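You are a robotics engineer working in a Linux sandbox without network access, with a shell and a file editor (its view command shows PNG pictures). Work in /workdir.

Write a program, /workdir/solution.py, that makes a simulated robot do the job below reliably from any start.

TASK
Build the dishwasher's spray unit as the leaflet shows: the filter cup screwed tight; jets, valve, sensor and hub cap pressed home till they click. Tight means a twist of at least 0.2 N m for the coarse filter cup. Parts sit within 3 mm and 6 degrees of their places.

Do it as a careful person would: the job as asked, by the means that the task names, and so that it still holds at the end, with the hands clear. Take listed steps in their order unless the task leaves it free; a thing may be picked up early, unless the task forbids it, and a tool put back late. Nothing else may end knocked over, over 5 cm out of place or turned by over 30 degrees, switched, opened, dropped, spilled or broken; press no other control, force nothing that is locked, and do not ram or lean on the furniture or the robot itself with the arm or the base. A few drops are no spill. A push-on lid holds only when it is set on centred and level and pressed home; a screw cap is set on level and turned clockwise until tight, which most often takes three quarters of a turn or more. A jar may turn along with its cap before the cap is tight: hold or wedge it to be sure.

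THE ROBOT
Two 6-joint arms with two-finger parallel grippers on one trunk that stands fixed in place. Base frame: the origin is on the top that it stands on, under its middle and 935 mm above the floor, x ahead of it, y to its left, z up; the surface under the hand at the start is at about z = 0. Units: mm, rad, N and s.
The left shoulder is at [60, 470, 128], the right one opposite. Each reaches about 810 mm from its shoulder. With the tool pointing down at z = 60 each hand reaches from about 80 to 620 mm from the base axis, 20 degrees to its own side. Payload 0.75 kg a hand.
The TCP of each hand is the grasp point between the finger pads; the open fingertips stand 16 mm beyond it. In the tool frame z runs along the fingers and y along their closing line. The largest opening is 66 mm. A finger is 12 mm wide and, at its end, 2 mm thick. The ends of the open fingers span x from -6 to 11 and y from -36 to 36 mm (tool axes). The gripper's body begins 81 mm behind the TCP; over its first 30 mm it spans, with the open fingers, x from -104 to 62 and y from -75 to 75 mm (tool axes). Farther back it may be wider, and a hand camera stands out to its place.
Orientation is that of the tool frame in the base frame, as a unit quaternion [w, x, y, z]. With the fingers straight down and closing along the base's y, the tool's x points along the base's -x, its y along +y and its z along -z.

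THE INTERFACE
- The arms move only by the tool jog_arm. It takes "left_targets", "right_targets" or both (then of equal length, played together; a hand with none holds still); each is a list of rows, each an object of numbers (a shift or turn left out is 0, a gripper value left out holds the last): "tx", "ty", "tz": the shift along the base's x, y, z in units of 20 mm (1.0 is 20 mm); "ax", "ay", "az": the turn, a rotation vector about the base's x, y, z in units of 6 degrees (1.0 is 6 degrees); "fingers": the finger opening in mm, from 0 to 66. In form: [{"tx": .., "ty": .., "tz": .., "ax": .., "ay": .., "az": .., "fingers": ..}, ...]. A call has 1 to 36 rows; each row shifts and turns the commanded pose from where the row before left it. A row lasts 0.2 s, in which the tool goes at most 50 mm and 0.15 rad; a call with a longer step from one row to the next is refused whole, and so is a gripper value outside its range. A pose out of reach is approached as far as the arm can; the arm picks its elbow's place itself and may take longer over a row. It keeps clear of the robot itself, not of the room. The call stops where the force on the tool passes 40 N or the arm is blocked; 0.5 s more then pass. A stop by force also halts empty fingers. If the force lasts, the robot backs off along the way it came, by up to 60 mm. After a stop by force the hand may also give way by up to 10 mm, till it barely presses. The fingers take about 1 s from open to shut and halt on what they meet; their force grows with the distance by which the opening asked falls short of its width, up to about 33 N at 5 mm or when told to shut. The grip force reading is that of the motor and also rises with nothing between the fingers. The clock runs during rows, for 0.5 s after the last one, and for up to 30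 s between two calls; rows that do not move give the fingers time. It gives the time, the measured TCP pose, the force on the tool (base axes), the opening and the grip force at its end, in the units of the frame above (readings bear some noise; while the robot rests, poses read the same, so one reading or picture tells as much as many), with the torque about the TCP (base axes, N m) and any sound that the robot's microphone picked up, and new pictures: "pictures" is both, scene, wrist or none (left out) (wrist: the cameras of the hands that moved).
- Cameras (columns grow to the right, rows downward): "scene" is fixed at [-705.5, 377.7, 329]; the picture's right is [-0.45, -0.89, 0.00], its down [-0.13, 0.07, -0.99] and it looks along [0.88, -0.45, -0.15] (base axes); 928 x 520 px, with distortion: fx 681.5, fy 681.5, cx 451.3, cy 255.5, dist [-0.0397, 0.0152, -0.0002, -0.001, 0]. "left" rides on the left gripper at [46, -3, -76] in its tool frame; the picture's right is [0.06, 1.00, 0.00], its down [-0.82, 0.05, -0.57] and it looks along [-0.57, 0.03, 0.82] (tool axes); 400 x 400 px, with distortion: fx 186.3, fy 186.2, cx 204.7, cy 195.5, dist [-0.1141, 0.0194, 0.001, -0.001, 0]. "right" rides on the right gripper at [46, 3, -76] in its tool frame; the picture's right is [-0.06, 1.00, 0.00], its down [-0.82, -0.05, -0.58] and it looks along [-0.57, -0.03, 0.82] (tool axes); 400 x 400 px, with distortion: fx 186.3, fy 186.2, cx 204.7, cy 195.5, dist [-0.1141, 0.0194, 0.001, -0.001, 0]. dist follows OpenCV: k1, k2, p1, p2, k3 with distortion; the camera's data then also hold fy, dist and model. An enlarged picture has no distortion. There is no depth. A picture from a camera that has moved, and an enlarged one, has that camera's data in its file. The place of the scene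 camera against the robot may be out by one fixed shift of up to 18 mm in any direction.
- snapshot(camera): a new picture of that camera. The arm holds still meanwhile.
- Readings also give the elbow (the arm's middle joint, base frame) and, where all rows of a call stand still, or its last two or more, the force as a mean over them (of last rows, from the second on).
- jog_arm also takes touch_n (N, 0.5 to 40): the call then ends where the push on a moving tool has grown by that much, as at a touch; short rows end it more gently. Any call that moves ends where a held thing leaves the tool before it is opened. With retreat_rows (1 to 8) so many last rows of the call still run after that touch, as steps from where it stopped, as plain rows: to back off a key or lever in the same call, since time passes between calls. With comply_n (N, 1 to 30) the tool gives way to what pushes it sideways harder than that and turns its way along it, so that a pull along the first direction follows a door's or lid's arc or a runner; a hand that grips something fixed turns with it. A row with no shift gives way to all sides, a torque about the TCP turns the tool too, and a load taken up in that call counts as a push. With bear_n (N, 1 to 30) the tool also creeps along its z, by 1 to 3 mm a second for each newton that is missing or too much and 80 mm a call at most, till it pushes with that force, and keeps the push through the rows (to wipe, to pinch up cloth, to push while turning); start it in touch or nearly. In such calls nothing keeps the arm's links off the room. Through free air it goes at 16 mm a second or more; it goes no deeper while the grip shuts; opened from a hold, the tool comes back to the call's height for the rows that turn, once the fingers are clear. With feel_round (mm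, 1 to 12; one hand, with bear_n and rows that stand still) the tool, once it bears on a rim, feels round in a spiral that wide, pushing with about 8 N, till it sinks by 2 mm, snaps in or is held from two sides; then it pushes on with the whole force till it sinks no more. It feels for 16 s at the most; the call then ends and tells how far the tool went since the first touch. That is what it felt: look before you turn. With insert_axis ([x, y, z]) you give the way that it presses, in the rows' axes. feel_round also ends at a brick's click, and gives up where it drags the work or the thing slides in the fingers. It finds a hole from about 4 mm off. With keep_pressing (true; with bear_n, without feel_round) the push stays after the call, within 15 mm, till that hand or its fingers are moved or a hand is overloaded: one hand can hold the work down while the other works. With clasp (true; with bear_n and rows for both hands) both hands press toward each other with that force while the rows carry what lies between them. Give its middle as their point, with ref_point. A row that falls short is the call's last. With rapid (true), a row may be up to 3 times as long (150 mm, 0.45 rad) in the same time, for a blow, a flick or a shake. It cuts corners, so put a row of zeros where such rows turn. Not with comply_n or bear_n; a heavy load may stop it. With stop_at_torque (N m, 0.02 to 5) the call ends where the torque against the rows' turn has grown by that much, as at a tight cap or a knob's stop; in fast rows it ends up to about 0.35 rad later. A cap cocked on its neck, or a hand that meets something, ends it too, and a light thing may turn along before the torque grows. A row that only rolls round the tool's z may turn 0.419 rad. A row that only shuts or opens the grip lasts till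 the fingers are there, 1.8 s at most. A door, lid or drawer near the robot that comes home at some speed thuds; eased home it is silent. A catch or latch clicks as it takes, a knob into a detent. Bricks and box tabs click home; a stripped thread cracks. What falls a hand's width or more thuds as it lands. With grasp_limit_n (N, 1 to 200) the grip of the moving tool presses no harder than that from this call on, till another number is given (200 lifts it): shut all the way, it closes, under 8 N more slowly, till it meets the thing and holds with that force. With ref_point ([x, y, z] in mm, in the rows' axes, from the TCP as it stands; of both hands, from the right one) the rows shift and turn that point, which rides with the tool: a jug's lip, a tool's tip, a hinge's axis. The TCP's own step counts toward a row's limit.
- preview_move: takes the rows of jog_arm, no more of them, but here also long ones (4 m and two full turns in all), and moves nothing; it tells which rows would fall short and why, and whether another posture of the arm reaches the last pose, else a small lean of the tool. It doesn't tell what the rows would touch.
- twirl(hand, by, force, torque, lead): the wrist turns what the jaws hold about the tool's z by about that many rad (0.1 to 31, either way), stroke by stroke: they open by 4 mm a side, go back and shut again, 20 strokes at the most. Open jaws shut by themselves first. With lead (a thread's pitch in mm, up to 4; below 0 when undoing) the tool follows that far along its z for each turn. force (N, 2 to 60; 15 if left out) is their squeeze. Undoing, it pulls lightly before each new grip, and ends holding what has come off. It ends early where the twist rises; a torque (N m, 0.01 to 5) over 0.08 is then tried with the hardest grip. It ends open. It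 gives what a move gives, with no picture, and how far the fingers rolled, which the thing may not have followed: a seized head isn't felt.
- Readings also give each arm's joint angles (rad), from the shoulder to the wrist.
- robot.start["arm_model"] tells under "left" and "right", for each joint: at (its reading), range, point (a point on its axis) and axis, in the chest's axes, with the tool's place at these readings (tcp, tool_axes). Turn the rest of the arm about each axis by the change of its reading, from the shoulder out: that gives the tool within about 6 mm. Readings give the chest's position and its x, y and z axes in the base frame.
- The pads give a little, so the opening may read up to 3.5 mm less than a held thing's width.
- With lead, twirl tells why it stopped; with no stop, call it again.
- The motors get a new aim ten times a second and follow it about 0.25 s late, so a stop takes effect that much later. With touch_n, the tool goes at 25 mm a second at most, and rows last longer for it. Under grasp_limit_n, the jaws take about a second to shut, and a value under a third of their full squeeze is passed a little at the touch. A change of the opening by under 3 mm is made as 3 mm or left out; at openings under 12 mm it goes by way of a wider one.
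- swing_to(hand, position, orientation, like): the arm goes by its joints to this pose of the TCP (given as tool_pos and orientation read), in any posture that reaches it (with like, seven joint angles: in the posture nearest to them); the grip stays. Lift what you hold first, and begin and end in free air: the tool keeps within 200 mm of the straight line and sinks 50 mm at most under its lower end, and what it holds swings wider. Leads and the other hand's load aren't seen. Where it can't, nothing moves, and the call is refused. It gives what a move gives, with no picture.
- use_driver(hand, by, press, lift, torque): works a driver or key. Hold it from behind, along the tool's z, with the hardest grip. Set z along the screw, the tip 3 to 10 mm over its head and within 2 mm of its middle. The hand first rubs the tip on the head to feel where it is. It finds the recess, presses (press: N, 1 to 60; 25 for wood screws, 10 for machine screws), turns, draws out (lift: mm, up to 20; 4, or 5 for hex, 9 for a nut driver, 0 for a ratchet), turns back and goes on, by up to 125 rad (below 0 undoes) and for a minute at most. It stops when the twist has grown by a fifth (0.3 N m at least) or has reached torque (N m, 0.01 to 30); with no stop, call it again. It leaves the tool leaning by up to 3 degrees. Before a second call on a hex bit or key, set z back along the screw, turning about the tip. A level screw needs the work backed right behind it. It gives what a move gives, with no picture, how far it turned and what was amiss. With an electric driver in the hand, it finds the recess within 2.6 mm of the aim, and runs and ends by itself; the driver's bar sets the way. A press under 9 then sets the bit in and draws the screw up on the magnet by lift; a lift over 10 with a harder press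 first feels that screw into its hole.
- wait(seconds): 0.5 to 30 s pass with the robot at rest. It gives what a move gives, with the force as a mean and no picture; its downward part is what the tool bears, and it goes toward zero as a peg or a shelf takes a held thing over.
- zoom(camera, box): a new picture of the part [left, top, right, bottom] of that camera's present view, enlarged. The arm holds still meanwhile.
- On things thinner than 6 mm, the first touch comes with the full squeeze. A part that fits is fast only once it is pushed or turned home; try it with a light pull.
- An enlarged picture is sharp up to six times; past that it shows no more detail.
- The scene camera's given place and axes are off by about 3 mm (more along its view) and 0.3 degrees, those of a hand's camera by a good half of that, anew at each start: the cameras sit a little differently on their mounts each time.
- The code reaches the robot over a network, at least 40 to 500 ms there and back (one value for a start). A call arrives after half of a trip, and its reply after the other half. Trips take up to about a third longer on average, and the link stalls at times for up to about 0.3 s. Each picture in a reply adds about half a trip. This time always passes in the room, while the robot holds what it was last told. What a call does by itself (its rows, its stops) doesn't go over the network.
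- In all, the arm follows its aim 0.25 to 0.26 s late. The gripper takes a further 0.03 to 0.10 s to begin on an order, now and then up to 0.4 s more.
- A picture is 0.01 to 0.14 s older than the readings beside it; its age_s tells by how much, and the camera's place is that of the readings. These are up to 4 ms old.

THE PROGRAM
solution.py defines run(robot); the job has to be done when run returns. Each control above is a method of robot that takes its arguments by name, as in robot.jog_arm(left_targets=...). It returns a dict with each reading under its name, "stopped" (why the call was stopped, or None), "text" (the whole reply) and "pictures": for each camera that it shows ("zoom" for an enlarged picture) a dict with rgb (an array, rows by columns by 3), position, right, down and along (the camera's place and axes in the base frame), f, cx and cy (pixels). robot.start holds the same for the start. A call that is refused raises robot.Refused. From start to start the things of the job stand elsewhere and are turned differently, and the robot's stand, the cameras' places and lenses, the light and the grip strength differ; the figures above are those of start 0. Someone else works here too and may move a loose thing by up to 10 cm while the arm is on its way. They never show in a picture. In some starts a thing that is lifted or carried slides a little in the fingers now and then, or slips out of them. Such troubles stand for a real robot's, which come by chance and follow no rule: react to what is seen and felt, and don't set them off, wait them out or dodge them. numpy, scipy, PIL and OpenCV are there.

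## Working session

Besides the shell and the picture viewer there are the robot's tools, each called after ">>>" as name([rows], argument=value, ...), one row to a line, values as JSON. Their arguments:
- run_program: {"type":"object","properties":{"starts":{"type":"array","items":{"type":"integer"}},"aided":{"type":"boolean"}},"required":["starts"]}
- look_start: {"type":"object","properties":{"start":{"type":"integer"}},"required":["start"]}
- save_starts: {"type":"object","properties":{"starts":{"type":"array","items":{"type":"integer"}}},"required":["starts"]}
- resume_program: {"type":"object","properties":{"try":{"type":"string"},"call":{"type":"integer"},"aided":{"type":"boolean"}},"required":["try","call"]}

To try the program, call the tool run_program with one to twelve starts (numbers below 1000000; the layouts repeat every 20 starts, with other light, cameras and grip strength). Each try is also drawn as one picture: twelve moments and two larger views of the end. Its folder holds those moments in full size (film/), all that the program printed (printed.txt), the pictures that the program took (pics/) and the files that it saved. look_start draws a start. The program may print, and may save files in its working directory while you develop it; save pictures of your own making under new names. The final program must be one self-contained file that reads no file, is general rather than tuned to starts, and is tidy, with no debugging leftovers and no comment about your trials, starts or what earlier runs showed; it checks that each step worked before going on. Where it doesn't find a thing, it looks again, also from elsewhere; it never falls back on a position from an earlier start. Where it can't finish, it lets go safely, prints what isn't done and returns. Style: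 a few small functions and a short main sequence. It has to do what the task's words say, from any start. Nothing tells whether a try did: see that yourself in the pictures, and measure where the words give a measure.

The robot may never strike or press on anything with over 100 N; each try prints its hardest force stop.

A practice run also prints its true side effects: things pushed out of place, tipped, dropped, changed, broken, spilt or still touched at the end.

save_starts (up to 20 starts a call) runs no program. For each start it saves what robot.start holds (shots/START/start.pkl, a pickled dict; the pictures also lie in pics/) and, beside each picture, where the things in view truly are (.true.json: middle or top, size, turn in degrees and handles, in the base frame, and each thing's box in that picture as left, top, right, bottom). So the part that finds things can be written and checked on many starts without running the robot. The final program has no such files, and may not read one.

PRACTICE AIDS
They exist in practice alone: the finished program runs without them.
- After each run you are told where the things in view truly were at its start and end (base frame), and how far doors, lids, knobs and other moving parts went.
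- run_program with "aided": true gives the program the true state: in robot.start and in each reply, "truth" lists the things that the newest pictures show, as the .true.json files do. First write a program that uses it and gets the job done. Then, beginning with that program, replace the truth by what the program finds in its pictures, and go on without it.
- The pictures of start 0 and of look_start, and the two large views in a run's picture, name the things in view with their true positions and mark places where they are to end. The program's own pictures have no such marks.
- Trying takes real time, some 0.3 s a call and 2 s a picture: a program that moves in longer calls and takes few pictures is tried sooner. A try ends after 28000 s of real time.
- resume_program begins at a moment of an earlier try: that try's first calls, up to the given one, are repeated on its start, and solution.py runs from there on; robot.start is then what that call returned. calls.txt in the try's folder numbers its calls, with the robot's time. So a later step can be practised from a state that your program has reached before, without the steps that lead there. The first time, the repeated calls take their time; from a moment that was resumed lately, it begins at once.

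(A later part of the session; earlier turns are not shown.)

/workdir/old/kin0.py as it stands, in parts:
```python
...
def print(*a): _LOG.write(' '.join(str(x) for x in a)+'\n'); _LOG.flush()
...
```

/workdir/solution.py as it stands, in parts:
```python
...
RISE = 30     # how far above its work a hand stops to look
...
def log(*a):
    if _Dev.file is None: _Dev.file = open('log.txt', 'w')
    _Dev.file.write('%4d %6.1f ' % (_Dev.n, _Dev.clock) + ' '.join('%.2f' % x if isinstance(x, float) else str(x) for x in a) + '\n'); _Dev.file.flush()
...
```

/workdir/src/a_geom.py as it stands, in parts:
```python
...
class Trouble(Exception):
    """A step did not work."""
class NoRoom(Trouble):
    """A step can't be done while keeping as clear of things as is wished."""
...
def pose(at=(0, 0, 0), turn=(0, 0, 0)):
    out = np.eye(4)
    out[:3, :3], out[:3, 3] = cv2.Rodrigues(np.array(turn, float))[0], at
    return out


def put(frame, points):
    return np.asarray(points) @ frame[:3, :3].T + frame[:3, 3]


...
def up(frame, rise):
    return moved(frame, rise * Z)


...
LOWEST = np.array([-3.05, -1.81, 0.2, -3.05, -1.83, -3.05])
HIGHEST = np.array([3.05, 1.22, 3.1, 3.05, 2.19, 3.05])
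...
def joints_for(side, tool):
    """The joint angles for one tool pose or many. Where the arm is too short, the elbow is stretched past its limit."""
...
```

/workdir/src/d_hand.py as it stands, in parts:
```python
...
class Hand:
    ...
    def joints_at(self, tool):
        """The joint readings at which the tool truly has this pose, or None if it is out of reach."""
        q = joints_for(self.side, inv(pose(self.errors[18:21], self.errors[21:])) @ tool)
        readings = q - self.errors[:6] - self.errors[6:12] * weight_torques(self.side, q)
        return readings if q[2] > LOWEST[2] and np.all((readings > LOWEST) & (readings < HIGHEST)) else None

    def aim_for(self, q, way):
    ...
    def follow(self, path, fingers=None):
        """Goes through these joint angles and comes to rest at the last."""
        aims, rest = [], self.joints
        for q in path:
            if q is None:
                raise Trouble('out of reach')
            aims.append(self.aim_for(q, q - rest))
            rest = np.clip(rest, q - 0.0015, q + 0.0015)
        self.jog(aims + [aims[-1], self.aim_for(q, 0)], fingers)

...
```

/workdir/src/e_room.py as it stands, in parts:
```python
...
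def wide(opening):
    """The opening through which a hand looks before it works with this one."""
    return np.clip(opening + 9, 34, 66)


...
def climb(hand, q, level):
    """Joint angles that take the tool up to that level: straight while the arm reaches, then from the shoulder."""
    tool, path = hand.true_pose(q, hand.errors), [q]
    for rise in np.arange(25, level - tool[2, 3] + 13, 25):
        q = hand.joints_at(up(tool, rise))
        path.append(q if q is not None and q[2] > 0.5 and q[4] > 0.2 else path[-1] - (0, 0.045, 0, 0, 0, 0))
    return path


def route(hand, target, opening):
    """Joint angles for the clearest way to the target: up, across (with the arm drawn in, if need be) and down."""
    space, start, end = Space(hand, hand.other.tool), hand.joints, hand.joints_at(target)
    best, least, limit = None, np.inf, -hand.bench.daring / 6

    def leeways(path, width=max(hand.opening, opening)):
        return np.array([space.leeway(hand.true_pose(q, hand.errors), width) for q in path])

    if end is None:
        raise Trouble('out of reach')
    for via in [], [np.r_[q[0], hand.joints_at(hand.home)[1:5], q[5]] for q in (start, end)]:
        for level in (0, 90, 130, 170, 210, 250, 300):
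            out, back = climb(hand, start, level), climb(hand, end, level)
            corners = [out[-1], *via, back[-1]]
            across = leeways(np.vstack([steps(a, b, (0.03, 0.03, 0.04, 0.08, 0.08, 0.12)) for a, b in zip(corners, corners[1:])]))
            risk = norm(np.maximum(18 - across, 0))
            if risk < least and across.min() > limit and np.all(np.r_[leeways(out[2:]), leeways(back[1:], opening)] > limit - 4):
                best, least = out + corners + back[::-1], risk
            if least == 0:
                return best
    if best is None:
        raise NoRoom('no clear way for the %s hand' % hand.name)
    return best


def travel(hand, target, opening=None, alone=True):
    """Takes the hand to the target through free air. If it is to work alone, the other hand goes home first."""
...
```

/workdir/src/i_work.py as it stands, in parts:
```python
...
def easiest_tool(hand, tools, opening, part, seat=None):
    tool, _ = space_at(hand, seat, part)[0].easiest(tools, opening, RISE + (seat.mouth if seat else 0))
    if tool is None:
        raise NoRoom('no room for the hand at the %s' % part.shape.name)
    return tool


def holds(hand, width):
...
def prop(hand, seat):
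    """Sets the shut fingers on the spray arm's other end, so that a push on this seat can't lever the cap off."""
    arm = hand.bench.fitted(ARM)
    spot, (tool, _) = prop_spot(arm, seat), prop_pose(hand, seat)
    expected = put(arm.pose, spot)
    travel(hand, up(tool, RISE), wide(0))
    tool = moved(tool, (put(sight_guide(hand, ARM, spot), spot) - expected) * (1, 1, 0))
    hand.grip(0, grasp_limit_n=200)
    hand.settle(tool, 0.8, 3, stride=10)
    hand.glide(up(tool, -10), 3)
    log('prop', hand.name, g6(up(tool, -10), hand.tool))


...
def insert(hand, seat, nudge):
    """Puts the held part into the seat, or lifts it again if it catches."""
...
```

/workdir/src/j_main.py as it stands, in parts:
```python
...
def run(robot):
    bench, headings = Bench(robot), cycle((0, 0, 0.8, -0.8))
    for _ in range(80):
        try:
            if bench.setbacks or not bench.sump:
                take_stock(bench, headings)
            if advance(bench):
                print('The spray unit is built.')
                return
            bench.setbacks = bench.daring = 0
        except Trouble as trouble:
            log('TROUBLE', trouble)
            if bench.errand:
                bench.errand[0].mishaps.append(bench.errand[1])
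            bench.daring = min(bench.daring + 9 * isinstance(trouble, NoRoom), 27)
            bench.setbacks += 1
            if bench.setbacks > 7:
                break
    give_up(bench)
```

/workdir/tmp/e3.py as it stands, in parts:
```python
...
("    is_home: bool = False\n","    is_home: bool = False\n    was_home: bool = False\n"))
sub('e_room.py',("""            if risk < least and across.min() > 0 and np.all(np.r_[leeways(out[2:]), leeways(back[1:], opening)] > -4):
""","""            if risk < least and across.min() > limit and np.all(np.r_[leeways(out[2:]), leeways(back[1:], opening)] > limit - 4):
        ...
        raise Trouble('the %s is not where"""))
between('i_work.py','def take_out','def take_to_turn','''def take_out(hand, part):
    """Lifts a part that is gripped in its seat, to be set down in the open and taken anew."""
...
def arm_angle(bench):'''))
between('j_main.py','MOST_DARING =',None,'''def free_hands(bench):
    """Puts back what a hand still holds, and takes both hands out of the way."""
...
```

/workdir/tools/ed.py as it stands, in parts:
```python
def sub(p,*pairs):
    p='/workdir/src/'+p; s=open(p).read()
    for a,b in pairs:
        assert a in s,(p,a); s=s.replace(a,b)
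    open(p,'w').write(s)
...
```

```bash
cd /workdir && rm -rf old/src_v9 && cp -r src old/src_v9 && python3 - <<'E'
import sys; sys.path.insert(0,'tools')
from ed import *
sub('d_hand.py',
 ('''        """The joint readings at which the tool truly has this pose, or None if it is out of reach."""''','''        """The joint readings at which the tool truly has this pose."""'''),
 ('''        return readings if q[2] > LOWEST[2] and np.all((readings > LOWEST) & (readings < HIGHEST)) else None
''','''        if q[2] <= LOWEST[2] or np.any((readings <= LOWEST) | (readings >= HIGHEST)):
            raise Trouble('out of the %s hand\\'s reach' % self.name)
        return readings
'''),
 ('''            if q is None:
                raise Trouble('out of reach')
''',''))
sub('d_hand.py',("'out of the %s hand\\'s reach' % self.name","'the %s hand does not reach that far' % self.name"))
sub('e_room.py',
 ('''        q = hand.joints_at(up(tool, rise))
        path.append(q if q is not None and q[2] > 0.5 and q[4] > 0.2 else path[-1] - (0, 0.045, 0, 0, 0, 0))
''','''        path.append(path[-1] - (0, 0.045, 0, 0, 0, 0))
        with suppress(Trouble):
            q = hand.joints_at(up(tool, rise))
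            path[-1] = q if q[2] > 0.5 and q[4] > 0.2 else path[-1]
'''),
 ('''    if end is None:
        raise Trouble('out of reach')
''',''))
sub('i_work.py',
 ('''    expected = put(arm.pose, spot)
    travel(hand, up(tool, RISE), wide(0))
''','''    if tool is None:
        raise NoRoom('no room to hold the spray arm down')
    expected = put(arm.pose, spot)
    travel(hand, up(tool, RISE), wide(0))
'''))
sub('j_main.py',("""            log('TROUBLE', trouble)
""","""            log('TROUBLE', trouble)
            print('Setback:', trouble)
"""))
E
grep -n "joints_at" src/*.py | cut -c1-170; python3 -c "
import scipy,numpy as np; print(scipy.__version__, np.__version__)
exec(open('src/a_geom.py').read()); print(joints_for(1,np.zeros((0,4,4))).shape)"
cat > final.sh <<'E'
# final.sh : the clean file
cd /workdir; cat src/[a-w]_*.py | grep -vE '^\s*log\(' > solution.py; python3 -m py_compile solution.py && ! grep -nE '[^.]\blog\(|g6\(|checkpoint|draw_map' solution.py; wc -l solution.py
E
bash final.sh; cat tools/fake.py
```

```text
src/d_hand.py:95:    def joints_at(self, tool):
src/d_hand.py:156:        self.follow([self.joints_at(moved(start, (1 - left ** 2) * step)) for left in np.arange(number)[::-1] / number], fingers)
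src/d_hand.py:163:            q = self.joints_at(target)
src/e_room.py:130:            q = hand.joints_at(up(tool, rise))
src/e_room.py:137:    space, start, end = Space(hand, hand.other.tool), hand.joints, hand.joints_at(target)
src/e_room.py:143:    for via in [], [np.r_[q[0], hand.joints_at(hand.home)[1:5], q[5]] for q in (start, end)]:
src/i_work.py:93:        q = hand.joints_at(tool)
src/i_work.py:325:            hand.jog([hand.aim_for(hand.joints_at(up(rolled(start, angle), angle * pitch / (2 * np.pi))), 0) for angle in angles])
src/z_dev.py:34:    _Dev.calls[-1][2]['glide'] = dict(hand=self.name, before=b, want=self.joints_at(target), got=self.joints, lead=lead, miss=g6(target, self.tool), calle
1.16.1 2.3.5
(0, 6)
1795 solution.py
"""fake.py RUN | fake.py N (layout from shots): kinematic stand-in; the survey replays RUN's pictures, later fits are an oracle"""
import sys,os,glob,pickle,json,time; sys.path.insert(0,'/workdir')
import solution as s, numpy as np, cv2
arg=sys.argv[1]; os.makedirs('/workdir/tmp/fake'+arg,exist_ok=True); os.chdir('/workdir/tmp/fake'+arg)
class Fake:
    Refused=ValueError
    def __init__(f,start,pics=()):
        f.start=start; f.r=dict(start,left_gripper_force=33,right_gripper_force=33); f.pics=list(pics)
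        f.T={h:s.chain(k,np.delete(f.r[h+'_joint angles'],2))[0] for h,k in s.SIDES.items()}
    def reply(f,dt,text='',**k):
        for h,sd in s.SIDES.items():
            q=a=s.joints_for(sd,f.T[h])
            for _ in range(2): q=a+s.DROOP*s.weight_torques(sd,q)
            f.r[h+'_joint angles']=np.insert(q,2,0); f.r[h+'_tool_pos']=s.chain(sd,q)[0][:3,3]
        f.r['clock']+=dt; return {**f.r,'stopped':None,'text':'clock'+text,**k}
    def jog_arm(f,**kw):
        for h in f.T:
            for r in kw.get(h+'_targets',[]):
                g=np.array([r[k] for k in s.ROW_KEYS])*s.ROW_UNITS; n=len(kw[h+'_targets']); assert s.norm(g[:3])<50 and s.norm(g[3:])<.15 and n<37
                f.T[h]=s.moved(f.T[h],g)
                if 'fingers' in r:
                    H=next(x for x in B.hands if x.name==h); tip=s.put(H.tool,s.PINCH-3*s.Z); w=r['fingers']; assert 0<=w<=66
                    near=[t for t in B.things if t.shape.grip is not None and min(s.norm(s.put(t.pose,t.shape.grip)-tip),s.norm(t.middle-tip))<7]
                    f.r[h+'_opening']=near[0].shape.span(s.inv(near[0].pose)@H.tool)-1.6 if w==0 and near else w
        assert len({len(v) for k,v in kw.items() if 'targets' in k})==1
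        return f.reply(n*.2+.7)
    def swing_to(f,hand,like,**k): f.T[hand]=s.chain(s.SIDES[hand],np.delete(like,2))[0]; return f.reply(1)
    def snapshot(f,camera,box=None):
        if f.pics:
            w,rgb=f.pics.pop(0); assert w['hand']==camera; q=w['q']
            return f.reply(.3,pictures={camera:dict(w['pic'],rgb=rgb)},**{camera+'_joint angles':np.insert(q,2,0),camera+'_tool_pos':s.chain(s.SIDES[camera],q)[0][:3,3]})
        p=f.start['pictures'][camera]; return f.reply(.3,pictures={camera:p,'zoom':p})
    zoom=snapshot
def oracle():
    s.fit=lambda view,thing,*a,**k: s.Fit(.8*(rng.random()>float(os.environ.get('FAULT',0))),thing.pose,100); s.after=lambda *a:''; cv2.imwrite=lambda *a:0; s.checkpoint=lambda b:'cpu %.0f'%time.process_time()
    rng=np.random.default_rng(int(sys.argv[2]) if len(sys.argv)>2 else 0)
    def rev(view,part):
        if not part.shape.disc or part.sureness or s.unit(view.eye-part.at)@part.axis<.55: return False
        r=part.is_lying and rng.random()<.5; part.sureness=-1 if r else 1; return r
    s.is_reversed=rev
    def push(p):
        if p[0][2]>=6: B.heard+='snap'
        p[0][0].glide(s.up(p[0][0].tool,-1))
    s.push=push
    def rolled(tool,a,_r=s.rolled):
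        for h in F.T: F.r[h+'_moment']=[0,0,.6 if a<-2 else .1]
        return _r(tool,a)
    s.rolled=rolled
s.LEAD*=0; s.GRIND*=0
_i=s.Bench.__init__
def init(self,robot):
    global B; B=self; _i(self,robot)
s.Bench.__init__=init
if '_' in arg:
    d='/workdir/runs/'+arg; n=int(sorted(glob.glob(d+'/s0*.pkl'))[0][-8:-4]); C=pickle.load(open(d+'/calls.pkl','rb'))
    F=Fake(pickle.load(open(d+'/start.pkl','rb')),[(c[2]['view'],cv2.imread(d+'/v%04d.png'%i)[...,::-1]) for i,c in enumerate(C[:n],1) if 'view' in c[2]])
    _s=s.survey
    def survey(b,h):
        if os.environ.get('REPLAY'): _s(b,h)
        else:
            aims=[(h.aim,h.command) for h in b.hands]; s.restore(b,d+'/s%04d.pkl'%n); b.readings.update(F.r)
            for h,(a,c) in zip(b.hands,aims): h.aim,h.command,h.lead=a,c,s.LEAD
        F.pics=[]; oracle()
    s.survey=survey; s.search=lambda b,h:0
s.run(F)
```

```bash
cd /workdir && bash final.sh && time (printf '%s\n' 031_start48 031_start50 | REPLAY=1 xargs -P2 -n1 timeout 560 python3 tools/fake.py) 2>&1 | tail -20
```

```text
1795 solution.py
The spray unit is built.
Setback: no clear way for the left hand
The spray unit is built.
real	3m10.251s
user	5m14.212s
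sys	0m1.686s
```

```bash
cd /workdir && bash final.sh && tail -25 solution.py && cp solution.py old/final_v1.py
```

```text
1795 solution.py
        with suppress(Trouble):
            free_hands(bench)
    done = [thing.seat for thing in bench.things if thing.is_home]
    print('Not done:', ', '.join(seat.shape.name for seat in SEATS if seat not in done) or 'turning the spray arm along the sump')


def run(robot):
    bench, headings = Bench(robot), cycle((0, 0, 0.8, -0.8))
    for _ in range(80):
        try:
            if bench.setbacks or not bench.sump:
                take_stock(bench, headings)
            if advance(bench):
                print('The spray unit is built.')
                return
            bench.setbacks = bench.daring = 0
        except Trouble as trouble:
            print('Setback:', trouble)
            if bench.errand:
                bench.errand[0].mishaps.append(bench.errand[1])
            bench.daring = min(bench.daring + 9 * isinstance(trouble, NoRoom), 27)
            bench.setbacks += 1
            if bench.setbacks > 7:
                break
    give_up(bench)
```

>>> run_program(starts=[80,81,82,83,84,85,92,93,95,96,98,99], aided=false)

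```text
start 80: the program ran to its end; ended at 1736 s after 893 calls; force stops 0; side effects: none; picture: runs/037_start80/film.png
truly, at the start (base frame, mm): dishwasher sump middle [299.0, -115.0, 67.0], turned -90.0 degrees; fine filter tube middle [248.0, -315.0, 23.0], turned -54.0 degrees; flat strainer middle [395.0, -461.0, 10.0], turned -94.0 degrees; hub seal middle [365.0, 116.0, 4.0], turned 113.0 degrees; bearing ring middle [234.0, -484.0, 5.0], turned -91.0 degrees; bare spray arm middle [502.0, -278.0, 9.0], turned -89.0 degrees; thrust ring middle [425.0, -157.0, 4.0], turned -156.0 degrees; drain check valve middle [221.0, 86.0, 12.0], turned -88.0 degrees; water sensor middle [265.0, 218.0, 10.0], turned 98.0 degrees; coarse filter cup middle [248.0, -417.0, 26.0], turned -49.0 degrees; wash jet middle [304.0, 330.0, 7.0], turned 71.0 degrees; wash jet middle [366.0, 53.0, 7.0], turned -7.0 degrees; drive jet middle [293.0, 36.0, 7.0], turned -87.0 degrees; wash jet middle [365.0, 199.0, 7.0], turned -37.0 degrees; wash jet middle [262.0, 76.0, 7.0], turned -105.0 degrees; wash jet middle [331.0, 164.0, 7.0], turned 7.0 degrees
truly, at the end (base frame, mm): dishwasher sump middle [298.0, -116.0, 67.0], turned -91.0 degrees; fine filter tube middle [302.0, -173.0, 35.0], turned -56.0 degrees; flat strainer middle [301.0, -134.0, 55.0], turned -90.0 degrees; hub seal middle [302.0, -91.0, 86.0], turned 1.0 degrees; bearing ring middle [302.0, -90.0, 95.0], turned -113.0 degrees; bare spray arm middle [302.0, -91.0, 109.0], turned 88.0 degrees; thrust ring middle [302.0, -91.0, 122.0], turned -43.0 degrees; drain check valve middle [267.0, -27.0, 57.0], turned -89.0 degrees; water sensor middle [349.0, -27.0, 59.0], turned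 157.0 degrees; coarse filter cup middle [301.0, -173.0, 47.0], turned -94.0 degrees; wash jet middle [299.0, -211.0, 123.0], turned 7.0 degrees; wash jet middle [303.0, -41.0, 123.0], turned 178.0 degrees; wash jet middle [301.0, -141.0, 123.0], turned -156.0 degrees; drive jet middle [298.0, -246.0, 123.0], turned 10.0 degrees; wash jet middle [304.0, -6.0, 123.0], turned -147.0 degrees; wash jet middle [300.0, -176.0, 123.0], turned -178.0 degrees
The spray unit is built.

start 81: the program ran to its end; ended at 1982 s after 881 calls; force stops 0; side effects: none; picture: runs/037_start81/film.png
truly, at the start (base frame, mm): dishwasher sump middle [252.0, -54.0, 67.0], turned -178.0 degrees; fine filter tube middle [410.0, -244.0, 23.0], turned -7.0 degrees; flat strainer middle [393.0, -444.0, 10.0], turned -89.0 degrees; hub seal middle [402.0, -65.0, 4.0], turned -161.0 degrees; bearing ring middle [238.0, -473.0, 5.0], turned -75.0 degrees; bare spray arm middle [503.0, -229.0, 9.0], turned -88.0 degrees; thrust ring middle [245.0, -202.0, 4.0], turned -140.0 degrees; drain check valve middle [220.0, 76.0, 12.0], turned -95.0 degrees; water sensor middle [317.0, 128.0, 10.0], turned 142.0 degrees; coarse filter cup middle [259.0, -327.0, 26.0], turned 80.0 degrees; wash jet middle [66.0, 32.0, 7.0], turned -75.0 degrees; wash jet middle [387.0, 64.0, 7.0], turned 77.0 degrees; wash jet middle [182.0, 125.0, 7.0], turned 135.0 degrees; drive jet middle [296.0, 57.0, 7.0], turned 160.0 degrees; wash jet middle [380.0, 207.0, 7.0], turned -58.0 degrees; wash jet middle [372.0, 148.0, 7.0], turned 143.0 degrees
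truly, at the end (base frame, mm): dishwasher sump middle [251.0, -54.0, 67.0], turned -177.0 degrees; fine filter tube middle [194.0, -60.0, 35.0], turned 17.0 degrees; flat strainer middle [234.0, -58.0, 55.0], turned -177.0 degrees; bare spray arm middle [276.0, -57.0, 109.0], turned -177.0 degrees; thrust ring middle [276.0, -57.0, 122.0], turned -113.0 degrees; drain check valve middle [338.0, -18.0, 57.0], turned 64.0 degrees; water sensor middle [342.0, -100.0, 59.0], turned -29.0 degrees; coarse filter cup middle [194.0, -60.0, 47.0], turned -5.0 degrees; wash jet middle [326.0, -54.0, 123.0], turned 115.0 degrees; wash jet middle [226.0, -59.0, 123.0], turned 173.0 degrees; wash jet middle [396.0, -51.0, 123.0], turned -59.0 degrees; drive jet middle [431.0, -49.0, 123.0], turned 93.0 degrees; wash jet middle [361.0, -53.0, 123.0], turned 87.0 degrees; wash jet middle [156.0, -62.0, 123.0], turned 39.0 degrees; wash jet middle [191.0, -61.0, 123.0], turned 98.0 degrees; drive jet middle [121.0, -64.0, 123.0], turned 83.0 degrees
The spray unit is built.

start 82: the program ran to its end; ended at 2236 s after 1014 calls; force stops 0; side effects: sp jet8 is still touched; picture: runs/037_start82/film.png
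truly, at the start (base frame, mm): dishwasher sump middle [253.0, -112.0, 67.0], turned -135.0 degrees; fine filter tube middle [257.0, -306.0, 23.0], turned -59.0 degrees; flat strainer middle [394.0, -422.0, 10.0], turned -91.0 degrees; hub seal middle [366.0, 104.0, 4.0], turned -3.0 degrees; bearing ring middle [243.0, -487.0, 5.0], turned -92.0 degrees; bare spray arm middle [499.0, -222.0, 9.0], turned -89.0 degrees; thrust ring middle [496.0, -468.0, 4.0], turned 159.0 degrees; drain check valve middle [228.0, 69.0, 12.0], turned -97.0 degrees; water sensor middle [431.0, -135.0, 10.0], turned -44.0 degrees; coarse filter cup middle [287.0, -403.0, 35.0], turned -90.0 degrees; wash jet middle [256.0, 174.0, 7.0], turned -62.0 degrees; wash jet middle [352.0, 323.0, 7.0], turned -7.0 degrees; drive jet middle [356.0, 154.0, 7.0], turned 82.0 degrees; wash jet middle [274.0, 360.0, 7.0], turned 5.0 degrees; wash jet middle [275.0, 103.0, 7.0], turned 48.0 degrees; wash jet middle [312.0, 238.0, 7.0], turned -93.0 degrees
truly, at the end (base frame, mm): dishwasher sump middle [253.0, -112.0, 67.0], turned -135.0 degrees; flat strainer middle [243.0, -127.0, 55.0], turned -135.0 degrees; bare spray arm middle [272.0, -97.0, 109.0], turned -132.0 degrees; drain check valve middle [292.0, -26.0, 57.0], turned -97.0 degrees; wash jet middle [239.0, -134.0, 122.0], turned 108.0 degrees; drive jet middle [180.0, -142.0, 196.0], turned 175.0 degrees; dish rack middle [600.0, 200.0, 62.0], turned 90.0 degrees; spray unit leaflet middle [670.0, -292.0, 133.0], turned -96.0 degrees
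truly, parts that move: island plate cabinet top drawer slides from 0 (shut) to 450 (open) mm: 0 at the start, 0 to 0 on the way, 0 at the end; island pot cabinet upper drawer slides from 0 (shut) to 450 (open) mm: 0 at the start, 0 to 0 on the way, 0 at the end
Setback: the hub seal is not home
Setback: no clear way for the left hand
Setback: the left hand did not arrive
Setback: the spray arm is not where it was
Setback: the left hand did not arrive
Setback: the left hand did not arrive
Setback: the left hand did not arrive
Setback: it found no way there; nothing moved
Setback: it found no way there; nothing moved
Setback: it found no way there; nothing moved
Not done: drive jet

start 83: the program ran to its end; ended at 2108 s after 891 calls; force stops 0; side effects: none; picture: runs/037_start83/film.png
truly, at the start (base frame, mm): dishwasher sump middle [294.0, -103.0, 67.0], turned 127.0 degrees; fine filter tube middle [236.0, -299.0, 23.0], turned 176.0 degrees; flat strainer middle [389.0, -432.0, 10.0], turned -87.0 degrees; hub seal middle [252.0, 237.0, 4.0], turned 28.0 degrees; bearing ring middle [231.0, -397.0, 5.0], turned -81.0 degrees; bare spray arm middle [493.0, -230.0, 9.0], turned -91.0 degrees; thrust ring middle [311.0, -285.0, 4.0], turned -99.0 degrees; drain check valve middle [230.0, 63.0, 12.0], turned -95.0 degrees; water sensor middle [303.0, 141.0, 10.0], turned 40.0 degrees; coarse filter cup middle [417.0, -307.0, 26.0], turned -81.0 degrees; wash jet middle [454.0, -33.0, 7.0], turned -9.0 degrees; wash jet middle [351.0, 158.0, 7.0], turned 60.0 degrees; wash jet middle [275.0, 314.0, 7.0], turned 7.0 degrees; drive jet middle [254.0, 115.0, 7.0], turned -118.0 degrees; wash jet middle [399.0, 62.0, 7.0], turned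 -83.0 degrees; wash jet middle [307.0, 183.0, 7.0], turned 0.0 degrees
truly, at the end (base frame, mm): dishwasher sump middle [294.0, -103.0, 67.0], turned 127.0 degrees; flat strainer middle [281.0, -91.0, 55.0], turned 128.0 degrees; hub seal middle [306.0, -126.0, 86.0], turned -161.0 degrees; bearing ring middle [307.0, -125.0, 95.0], turned -46.0 degrees; bare spray arm middle [306.0, -125.0, 109.0], turned -55.0 degrees; thrust ring middle [306.0, -125.0, 122.0], turned 68.0 degrees; drain check valve middle [374.0, -154.0, 57.0], turned -126.0 degrees; water sensor middle [309.0, -204.0, 59.0], turned 10.0 degrees; coarse filter cup middle [257.0, -60.0, 47.0], turned 86.0 degrees; wash jet middle [375.0, -224.0, 123.0], turned -1.0 degrees; wash jet middle [278.0, -84.0, 123.0], turned 59.0 degrees; wash jet middle [335.0, -166.0, 123.0], turned -67.0 degrees; drive jet middle [218.0, 2.0, 122.0], turned 44.0 degrees; wash jet middle [238.0, -26.0, 123.0], turned 180.0 degrees; wash jet middle [258.0, -55.0, 123.0], turned 35.0 degrees; wash jet middle [355.0, -195.0, 123.0], turned -30.0 degrees
The spray unit is built.

start 84: the program ran to its end; ended at 1563 s after 803 calls; force stops 0; side effects: none; picture: runs/037_start84/film.png
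truly, at the start (base frame, mm): dishwasher sump middle [274.0, -113.0, 67.0], turned -89.0 degrees; fine filter tube middle [416.0, -303.0, 23.0], turned 115.0 degrees; flat strainer middle [407.0, -478.0, 10.0], turned -80.0 degrees; hub seal middle [336.0, 255.0, 4.0], turned 172.0 degrees; bearing ring middle [235.0, -463.0, 5.0], turned -86.0 degrees; bare spray arm middle [523.0, -257.0, 9.0], turned -91.0 degrees; thrust ring middle [346.0, -311.0, 4.0], turned 73.0 degrees; drain check valve middle [226.0, 105.0, 12.0], turned -76.0 degrees; water sensor middle [351.0, 73.0, 10.0], turned 177.0 degrees; coarse filter cup middle [265.0, -348.0, 26.0], turned 51.0 degrees; wash jet middle [462.0, -41.0, 7.0], turned 11.0 degrees; wash jet middle [306.0, 66.0, 7.0], turned 115.0 degrees; wash jet middle [275.0, 105.0, 7.0], turned -6.0 degrees; drive jet middle [303.0, 174.0, 7.0], turned 19.0 degrees; wash jet middle [343.0, 163.0, 7.0], turned 65.0 degrees; wash jet middle [457.0, -158.0, 7.0], turned 140.0 degrees
truly, at the end (base frame, mm): dishwasher sump middle [274.0, -114.0, 67.0], turned -88.0 degrees; fine filter tube middle [279.0, -170.0, 35.0], turned 140.0 degrees; flat strainer middle [278.0, -132.0, 55.0], turned -88.0 degrees; bare spray arm middle [276.0, -88.0, 109.0], turned -87.0 degrees; thrust ring middle [276.0, -88.0, 122.0], turned 142.0 degrees; drain check valve middle [239.0, -26.0, 57.0], turned -74.0 degrees; water sensor middle [321.0, -23.0, 59.0], turned 156.0 degrees; coarse filter cup middle [279.0, -170.0, 47.0], turned -78.0 degrees; wash jet middle [282.0, -208.0, 123.0], turned -7.0 degrees; wash jet middle [279.0, -138.0, 123.0], turned 168.0 degrees; wash jet middle [274.0, -38.0, 123.0], turned -166.0 degrees;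 drive jet middle [268.0, 66.0, 123.0], turned -142.0 degrees; wash jet middle [270.0, 31.0, 123.0], turned 45.0 degrees; wash jet middle [281.0, -173.0, 123.0], turned 0.0 degrees; wash jet middle [272.0, -3.0, 123.0], turned -139.0 degrees; drive jet middle [284.0, -243.0, 123.0], turned 26.0 degrees
The spray unit is built.

start 85: the program ran to its end; ended at 762 s after 430 calls; force stops 0; side effects: none; picture: runs/037_start85/film.png
truly, at the start (base frame, mm): dishwasher sump middle [289.0, -125.0, 67.0], turned -17.0 degrees; fine filter tube middle [277.0, -278.0, 23.0], turned -89.0 degrees; flat strainer middle [389.0, -432.0, 10.0], turned -87.0 degrees; hub seal middle [376.0, 69.0, 4.0], turned -6.0 degrees; bearing ring middle [233.0, -474.0, 5.0], turned -93.0 degrees; bare spray arm middle [495.0, -240.0, 9.0], turned -92.0 degrees; thrust ring middle [411.0, -287.0, 4.0], turned 108.0 degrees; drain check valve middle [229.0, 42.0, 12.0], turned -88.0 degrees; water sensor middle [283.0, 35.0, 10.0], turned 134.0 degrees; coarse filter cup middle [287.0, -384.0, 26.0], turned 15.0 degrees; wash jet middle [413.0, 13.0, 7.0], turned 112.0 degrees; wash jet middle [354.0, 142.0, 7.0], turned -108.0 degrees; wash jet middle [287.0, 186.0, 7.0], turned 77.0 degrees; drive jet middle [334.0, 325.0, 7.0], turned -169.0 degrees; wash jet middle [346.0, 228.0, 7.0], turned 124.0 degrees; wash jet middle [347.0, 188.0, 7.0], turned 119.0 degrees
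truly, at the end (base frame, mm): dishwasher sump middle [289.0, -125.0, 67.0], turned -17.0 degrees; fine filter tube middle [345.0, -138.0, 35.0], turned -106.0 degrees; flat strainer middle [306.0, -127.0, 55.0], turned -16.0 degrees; hub seal middle [376.0, 69.0, 4.0], turned -6.0 degrees; bearing ring middle [233.0, -474.0, 5.0], turned -93.0 degrees; bare spray arm middle [495.0, -240.0, 9.0], turned -92.0 degrees; thrust ring middle [411.0, -287.0, 4.0], turned 108.0 degrees; drain check valve middle [194.0, -131.0, 58.0], turned -105.0 degrees; water sensor middle [217.0, -53.0, 59.0], turned 131.0 degrees; coarse filter cup middle [287.0, -384.0, 26.0], turned 15.0 degrees; wash jet middle [413.0, 13.0, 7.0], turned 112.0 degrees; wash jet middle [354.0, 142.0, 7.0], turned -108.0 degrees; wash jet middle [287.0, 186.0, 7.0], turned 77.0 degrees; drive jet middle [334.0, 325.0, 7.0], turned -169.0 degrees; wash jet middle [346.0, 228.0, 7.0], turned 124.0 degrees; wash jet middle [347.0, 188.0, 7.0], turned 119.0 degrees
truly, parts that move: island pot cabinet upper drawer slides from 0 (shut) to 450 (open) mm: 0 at the start, 0 to 0 on the way, 0 at the end; island plate cabinet top drawer slides from 0 (shut) to 450 (open) mm: 0 at the start, 0 to 0 on the way, 0 at the end
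Setback: stopped in row 16 (right hand): the held thing left the tool; the commanded pose is now the measured one
Setback: the strainer is not to be found
Setback: the strainer is not where it was
Setback: no way to take the strainer to its place
Setback: no way to take the strainer to its place
Setback: no way to take the strainer to its place
Setback: no way to take the strainer to its place
Setback: no way to take the strainer to its place
Not done: strainer, filter cup, hub seal, bearing ring, spray arm, thrust ring, hub cap, wash jet, wash jet, wash jet, wash jet, wash jet, wash jet, drive jet, drive jet

start 92: the program ran to its end; ended at 2089 s after 910 calls; force stops 0; side effects: none; picture: runs/037_start92/film.png
truly, at the start (base frame, mm): dishwasher sump middle [257.0, -124.0, 67.0], turned -100.0 degrees; fine filter tube middle [255.0, -413.0, 23.0], turned 79.0 degrees; flat strainer middle [399.0, -454.0, 10.0], turned -90.0 degrees; hub seal middle [291.0, 63.0, 4.0], turned -7.0 degrees; bearing ring middle [238.0, -319.0, 5.0], turned 82.0 degrees; bare spray arm middle [509.0, -251.0, 9.0], turned -91.0 degrees; thrust ring middle [327.0, -284.0, 4.0], turned 15.0 degrees; drain check valve middle [228.0, 58.0, 12.0], turned -88.0 degrees; water sensor middle [387.0, 321.0, 10.0], turned 169.0 degrees; coarse filter cup middle [392.0, -316.0, 26.0], turned -158.0 degrees; wash jet middle [362.0, 67.0, 7.0], turned 24.0 degrees; wash jet middle [400.0, 259.0, 7.0], turned -55.0 degrees; wash jet middle [168.0, 188.0, 7.0], turned 149.0 degrees; drive jet middle [410.0, -155.0, 7.0], turned 65.0 degrees; wash jet middle [242.0, 222.0, 7.0], turned 22.0 degrees; wash jet middle [249.0, 334.0, 7.0], turned 140.0 degrees
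truly, at the end (base frame, mm): dishwasher sump middle [257.0, -124.0, 67.0], turned -100.0 degrees; fine filter tube middle [250.0, -181.0, 35.0], turned 114.0 degrees; flat strainer middle [257.0, -140.0, 55.0], turned -100.0 degrees; bare spray arm middle [265.0, -100.0, 109.0], turned 79.0 degrees; thrust ring middle [265.0, -100.0, 122.0], turned 91.0 degrees; drain check valve middle [241.0, -30.0, 57.0], turned -97.0 degrees; water sensor middle [322.0, -45.0, 59.0], turned 163.0 degrees; coarse filter cup middle [250.0, -181.0, 47.0], turned -85.0 degrees; wash jet middle [243.0, -218.0, 123.0], turned -3.0 degrees; wash jet middle [287.0, 18.0, 123.0], turned -44.0 degrees; wash jet middle [274.0, -51.0, 123.0], turned -180.0 degrees; drive jet middle [236.0, -252.0, 123.0], turned -10.0 degrees; wash jet middle [249.0, -183.0, 123.0], turned 11.0 degrees; wash jet middle [256.0, -149.0, 123.0], turned 5.0 degrees; wash jet middle [281.0, -16.0, 123.0], turned -170.0 degrees; drive jet middle [293.0, 52.0, 123.0], turned 84.0 degrees
Setback: the sensor is not where it was
Setback: stopped in row 6 (right hand): the held thing left the tool; the commanded pose is now the measured one
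The spray unit is built.

start 93: the program ran to its end; ended at 1706 s after 827 calls; force stops 0; side effects: none; picture: runs/037_start93/film.png
truly, at the start (base frame, mm): dishwasher sump middle [298.0, -117.0, 67.0], turned -97.0 degrees; fine filter tube middle [233.0, -289.0, 23.0], turned 150.0 degrees; flat strainer middle [407.0, -442.0, 10.0], turned -82.0 degrees; hub seal middle [325.0, 39.0, 4.0], turned 45.0 degrees; bearing ring middle [233.0, -480.0, 5.0], turned -90.0 degrees; bare spray arm middle [517.0, -229.0, 9.0], turned -91.0 degrees; thrust ring middle [344.0, -277.0, 4.0], turned -100.0 degrees; drain check valve middle [224.0, 72.0, 12.0], turned -87.0 degrees; water sensor middle [276.0, 208.0, 10.0], turned -156.0 degrees; coarse filter cup middle [292.0, -414.0, 35.0], turned -89.0 degrees; wash jet middle [369.0, 160.0, 7.0], turned -110.0 degrees; wash jet middle [318.0, 230.0, 7.0], turned -116.0 degrees; wash jet middle [136.0, 198.0, 7.0], turned -122.0 degrees; drive jet middle [304.0, 132.0, 7.0], turned 108.0 degrees; wash jet middle [278.0, 56.0, 7.0], turned 91.0 degrees; wash jet middle [330.0, 92.0, 7.0], turned 58.0 degrees
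truly, at the end (base frame, mm): dishwasher sump middle [298.0, -117.0, 67.0], turned -97.0 degrees; fine filter tube middle [295.0, -174.0, 35.0], turned 165.0 degrees; flat strainer middle [300.0, -134.0, 55.0], turned -97.0 degrees; hub seal middle [305.0, -94.0, 86.0], turned 37.0 degrees; bearing ring middle [305.0, -93.0, 95.0], turned -119.0 degrees; bare spray arm middle [304.0, -93.0, 109.0], turned -98.0 degrees; thrust ring middle [304.0, -93.0, 122.0], turned 68.0 degrees; drain check valve middle [277.0, -25.0, 57.0], turned -95.0 degrees; water sensor middle [359.0, -35.0, 59.0], turned 150.0 degrees; coarse filter cup middle [294.0, -174.0, 47.0], turned -49.0 degrees; wash jet middle [320.0, 26.0, 123.0], turned 161.0 degrees; wash jet middle [316.0, -9.0, 123.0], turned 171.0 degrees; wash jet middle [311.0, -43.0, 123.0], turned 172.0 degrees; drive jet middle [284.0, -247.0, 123.0], turned -37.0 degrees; wash jet middle [289.0, -212.0, 123.0], turned -1.0 degrees; wash jet middle [293.0, -177.0, 123.0], turned -20.0 degrees
The spray unit is built.

start 95: the program ran to its end; ended at 2058 s after 953 calls; force stops 1, the hardest at 40 N; side effects: none; picture: runs/037_start95/film.png
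truly, at the start (base frame, mm): dishwasher sump middle [223.0, -119.0, 67.0], turned -167.0 degrees; fine filter tube middle [269.0, -275.0, 23.0], turned 31.0 degrees; flat strainer middle [372.0, -435.0, 10.0], turned -99.0 degrees; hub seal middle [303.0, 71.0, 4.0], turned 9.0 degrees; bearing ring middle [259.0, -480.0, 5.0], turned -82.0 degrees; bare spray arm middle [495.0, -228.0, 9.0], turned -90.0 degrees; thrust ring middle [412.0, -250.0, 4.0], turned 33.0 degrees; drain check valve middle [222.0, 81.0, 12.0], turned -100.0 degrees; water sensor middle [369.0, 169.0, 10.0], turned -118.0 degrees; coarse filter cup middle [237.0, -381.0, 26.0], turned 158.0 degrees; wash jet middle [335.0, 26.0, 7.0], turned 38.0 degrees; wash jet middle [325.0, 191.0, 7.0], turned -2.0 degrees; drive jet middle [392.0, -75.0, 7.0], turned 81.0 degrees; wash jet middle [388.0, -14.0, 7.0], turned -147.0 degrees; wash jet middle [368.0, 104.0, 7.0], turned 170.0 degrees; wash jet middle [231.0, 288.0, 7.0], turned 115.0 degrees
truly, at the end (base frame, mm): dishwasher sump middle [222.0, -119.0, 67.0], turned -167.0 degrees; flat strainer middle [207.0, -126.0, 55.0], turned -167.0 degrees; bare spray arm middle [248.0, -117.0, 109.0], turned 13.0 degrees; thrust ring middle [248.0, -117.0, 122.0], turned 69.0 degrees; water sensor middle [320.0, -147.0, 59.0], turned -21.0 degrees; wash jet middle [199.0, -129.0, 123.0], turned 140.0 degrees; drive jet middle [97.0, -153.0, 123.0], turned 81.0 degrees; hub cap middle [248.0, -117.0, 135.0], turned -142.0 degrees; dish rack middle [600.0, 200.0, 62.0], turned 90.0 degrees; spray unit leaflet middle [693.0, -280.0, 133.0], turned -100.0 degrees
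truly, parts that move: island plate cabinet top drawer slides from 0 (shut) to 450 (open) mm: 0 at the start, 0 to 0 on the way, 0 at the end; island pot cabinet upper drawer slides from 0 (shut) to 450 (open) mm: 0 at the start, 0 to 0 on the way, 0 at the end
Setback: stopped in row 2 (right hand): the force on the tool passed its limit at 40 N (the readings are from after the stop); the commanded pose is now the measured one
Setback: the wash jet is not where it was
The spray unit is built.

start 96: the program ran to its end; ended at 1827 s after 812 calls; force stops 0; side effects: none; picture: runs/037_start96/film.png
truly, at the start (base frame, mm): dishwasher sump middle [250.0, -99.0, 67.0], turned -101.0 degrees; fine filter tube middle [398.0, -200.0, 23.0], turned -72.0 degrees; flat strainer middle [376.0, -472.0, 10.0], turned -87.0 degrees; hub seal middle [382.0, 192.0, 4.0], turned -66.0 degrees; bearing ring middle [270.0, -292.0, 5.0], turned 105.0 degrees; bare spray arm middle [503.0, -278.0, 9.0], turned -89.0 degrees; thrust ring middle [427.0, -75.0, 4.0], turned -98.0 degrees; drain check valve middle [220.0, 97.0, 12.0], turned -97.0 degrees; water sensor middle [348.0, 67.0, 10.0], turned 12.0 degrees; coarse filter cup middle [239.0, -370.0, 26.0], turned 88.0 degrees; wash jet middle [300.0, 94.0, 7.0], turned -175.0 degrees; wash jet middle [343.0, 373.0, 7.0], turned 121.0 degrees; wash jet middle [226.0, 205.0, 7.0], turned 89.0 degrees; drive jet middle [305.0, 220.0, 7.0], turned -86.0 degrees; wash jet middle [356.0, 317.0, 7.0], turned 60.0 degrees; wash jet middle [317.0, 170.0, 7.0], turned -53.0 degrees
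truly, at the end (base frame, mm): dishwasher sump middle [250.0, -100.0, 67.0], turned -101.0 degrees; fine filter tube middle [242.0, -156.0, 35.0], turned -61.0 degrees; flat strainer middle [251.0, -116.0, 55.0], turned -101.0 degrees; bare spray arm middle [258.0, -75.0, 109.0], turned -99.0 degrees; thrust ring middle [258.0, -75.0, 122.0], turned 51.0 degrees; drain check valve middle [235.0, -6.0, 57.0], turned -110.0 degrees; water sensor middle [316.0, -22.0, 59.0], turned 46.0 degrees; coarse filter cup middle [242.0, -156.0, 47.0], turned -81.0 degrees; wash jet middle [251.0, -125.0, 123.0], turned 6.0 degrees; wash jet middle [271.0, 9.0, 123.0], turned -167.0 degrees; drive jet middle [234.0, -229.0, 122.0], turned -10.0 degrees; wash jet middle [277.0, 43.0, 123.0], turned -144.0 degrees; drive jet middle [282.0, 78.0, 123.0], turned 63.0 degrees; hub cap middle [258.0, -76.0, 135.0], turned -146.0 degrees; spray unit leaflet middle [647.0, -305.0, 133.0], turned -91.0 degrees; dish rack middle [600.0, 200.0, 62.0], turned 90.0 degrees
truly, parts that move: island plate cabinet top drawer slides from 0 (shut) to 450 (open) mm: 0 at the start, 0 to 0 on the way, 0 at the end; island pot cabinet upper drawer slides from 0 (shut) to 450 (open) mm: 0 at the start, 0 to 0 on the way, 0 at the end
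The spray unit is built.

start 98: the program ran to its end; ended at 1838 s after 894 calls; force stops 0; side effects: none; picture: runs/037_start98/film.png
truly, at the start (base frame, mm): dishwasher sump middle [254.0, -106.0, 67.0], turned 94.0 degrees; fine filter tube middle [429.0, -207.0, 23.0], turned -168.0 degrees; flat strainer middle [394.0, -451.0, 10.0], turned -81.0 degrees; hub seal middle [248.0, 184.0, 4.0], turned 30.0 degrees; bearing ring middle [449.0, -327.0, 5.0], turned 101.0 degrees; bare spray arm middle [527.0, -232.0, 9.0], turned -85.0 degrees; thrust ring middle [287.0, -269.0, 4.0], turned -133.0 degrees; drain check valve middle [225.0, 118.0, 12.0], turned -84.0 degrees; water sensor middle [368.0, 170.0, 10.0], turned 63.0 degrees; coarse filter cup middle [237.0, -423.0, 35.0], turned -88.0 degrees; wash jet middle [414.0, 318.0, 7.0], turned -62.0 degrees; wash jet middle [405.0, -15.0, 7.0], turned -178.0 degrees; wash jet middle [391.0, 56.0, 7.0], turned -37.0 degrees; drive jet middle [306.0, 158.0, 7.0], turned -1.0 degrees; wash jet middle [379.0, 251.0, 7.0], turned -56.0 degrees; wash jet middle [318.0, 47.0, 7.0], turned 104.0 degrees
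truly, at the end (base frame, mm): dishwasher sump middle [254.0, -106.0, 67.0], turned 94.0 degrees; flat strainer middle [249.0, -89.0, 55.0], turned 94.0 degrees; bare spray arm middle [252.0, -131.0, 109.0], turned -84.0 degrees; thrust ring middle [252.0, -131.0, 122.0], turned -128.0 degrees; drain check valve middle [293.0, -192.0, 57.0], turned 78.0 degrees; water sensor middle [211.0, -198.0, 59.0], turned 154.0 degrees; coarse filter cup middle [246.0, -49.0, 47.0], turned -63.0 degrees; wash jet middle [242.0, -46.0, 122.0], turned -163.0 degrees; wash jet middle [238.0, -12.0, 122.0], turned 35.0 degrees; wash jet middle [246.0, -81.0, 122.0], turned 172.0 degrees; drive jet middle [234.0, 23.0, 122.0], turned -166.0 degrees; wash jet middle [261.0, -215.0, 123.0], turned 19.0 degrees; wash jet middle [265.0, -250.0, 123.0], turned 41.0 degrees; wash jet middle [257.0, -181.0, 123.0], turned -7.0 degrees; drive jet middle [269.0, -285.0, 123.0], turned 33.0 degrees; hub cap middle [252.0, -131.0, 135.0], turned 154.0 degrees
truly, parts that move: island plate cabinet top drawer slides from 0 (shut) to 450 (open) mm: 0 at the start, 0 to 0 on the way, 0 at the end; island pot cabinet upper drawer slides from 0 (shut) to 450 (open) mm: 0 at the start, 0 to 0 on the way, 0 at the end
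The spray unit is built.

start 99: the program ran to its end; ended at 2030 s after 895 calls; force stops 0; side effects: none; picture: runs/037_start99/film.png
truly, at the start (base frame, mm): dishwasher sump middle [299.0, -115.0, 67.0], turned -90.0 degrees; fine filter tube middle [256.0, -278.0, 23.0], turned 152.0 degrees; flat strainer middle [393.0, -428.0, 10.0], turned -85.0 degrees; hub seal middle [397.0, 284.0, 4.0], turned 57.0 degrees; bearing ring middle [293.0, -452.0, 5.0], turned -84.0 degrees; bare spray arm middle [511.0, -212.0, 9.0], turned -94.0 degrees; thrust ring middle [419.0, -176.0, 4.0], turned -102.0 degrees; drain check valve middle [225.0, 67.0, 12.0], turned -112.0 degrees; water sensor middle [253.0, 234.0, 10.0], turned 115.0 degrees; coarse filter cup middle [231.0, -344.0, 26.0], turned 117.0 degrees; wash jet middle [164.0, -107.0, 7.0], turned -163.0 degrees; wash jet middle [342.0, 187.0, 7.0], turned 113.0 degrees; wash jet middle [363.0, 344.0, 7.0], turned -154.0 degrees; drive jet middle [359.0, 34.0, 7.0], turned 2.0 degrees; wash jet middle [335.0, 134.0, 7.0], turned -108.0 degrees; wash jet middle [412.0, 193.0, 7.0], turned -42.0 degrees
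truly, at the end (base frame, mm): dishwasher sump middle [297.0, -117.0, 67.0], turned -91.0 degrees; fine filter tube middle [300.0, -174.0, 35.0], turned 150.0 degrees; flat strainer middle [300.0, -135.0, 55.0], turned -91.0 degrees; hub seal middle [301.0, -93.0, 86.0], turned -54.0 degrees; bearing ring middle [302.0, -92.0, 95.0], turned -18.0 degrees; bare spray arm middle [302.0, -92.0, 109.0], turned -90.0 degrees; thrust ring middle [302.0, -92.0, 122.0], turned -57.0 degrees; drain check valve middle [267.0, -27.0, 58.0], turned -114.0 degrees; water sensor middle [349.0, -29.0, 59.0], turned 168.0 degrees; coarse filter cup middle [299.0, -174.0, 47.0], turned -36.0 degrees; wash jet middle [302.0, -212.0, 122.0], turned 127.0 degrees; wash jet middle [302.0, -177.0, 122.0], turned 171.0 degrees; wash jet middle [302.0, -142.0, 122.0], turned 125.0 degrees; drive jet middle [302.0, -247.0, 122.0], turned 12.0 degrees; wash jet middle [302.0, -7.0, 123.0], turned -152.0 degrees; wash jet middle [302.0, 28.0, 123.0], turned -150.0 degrees
The spray unit is built.
```

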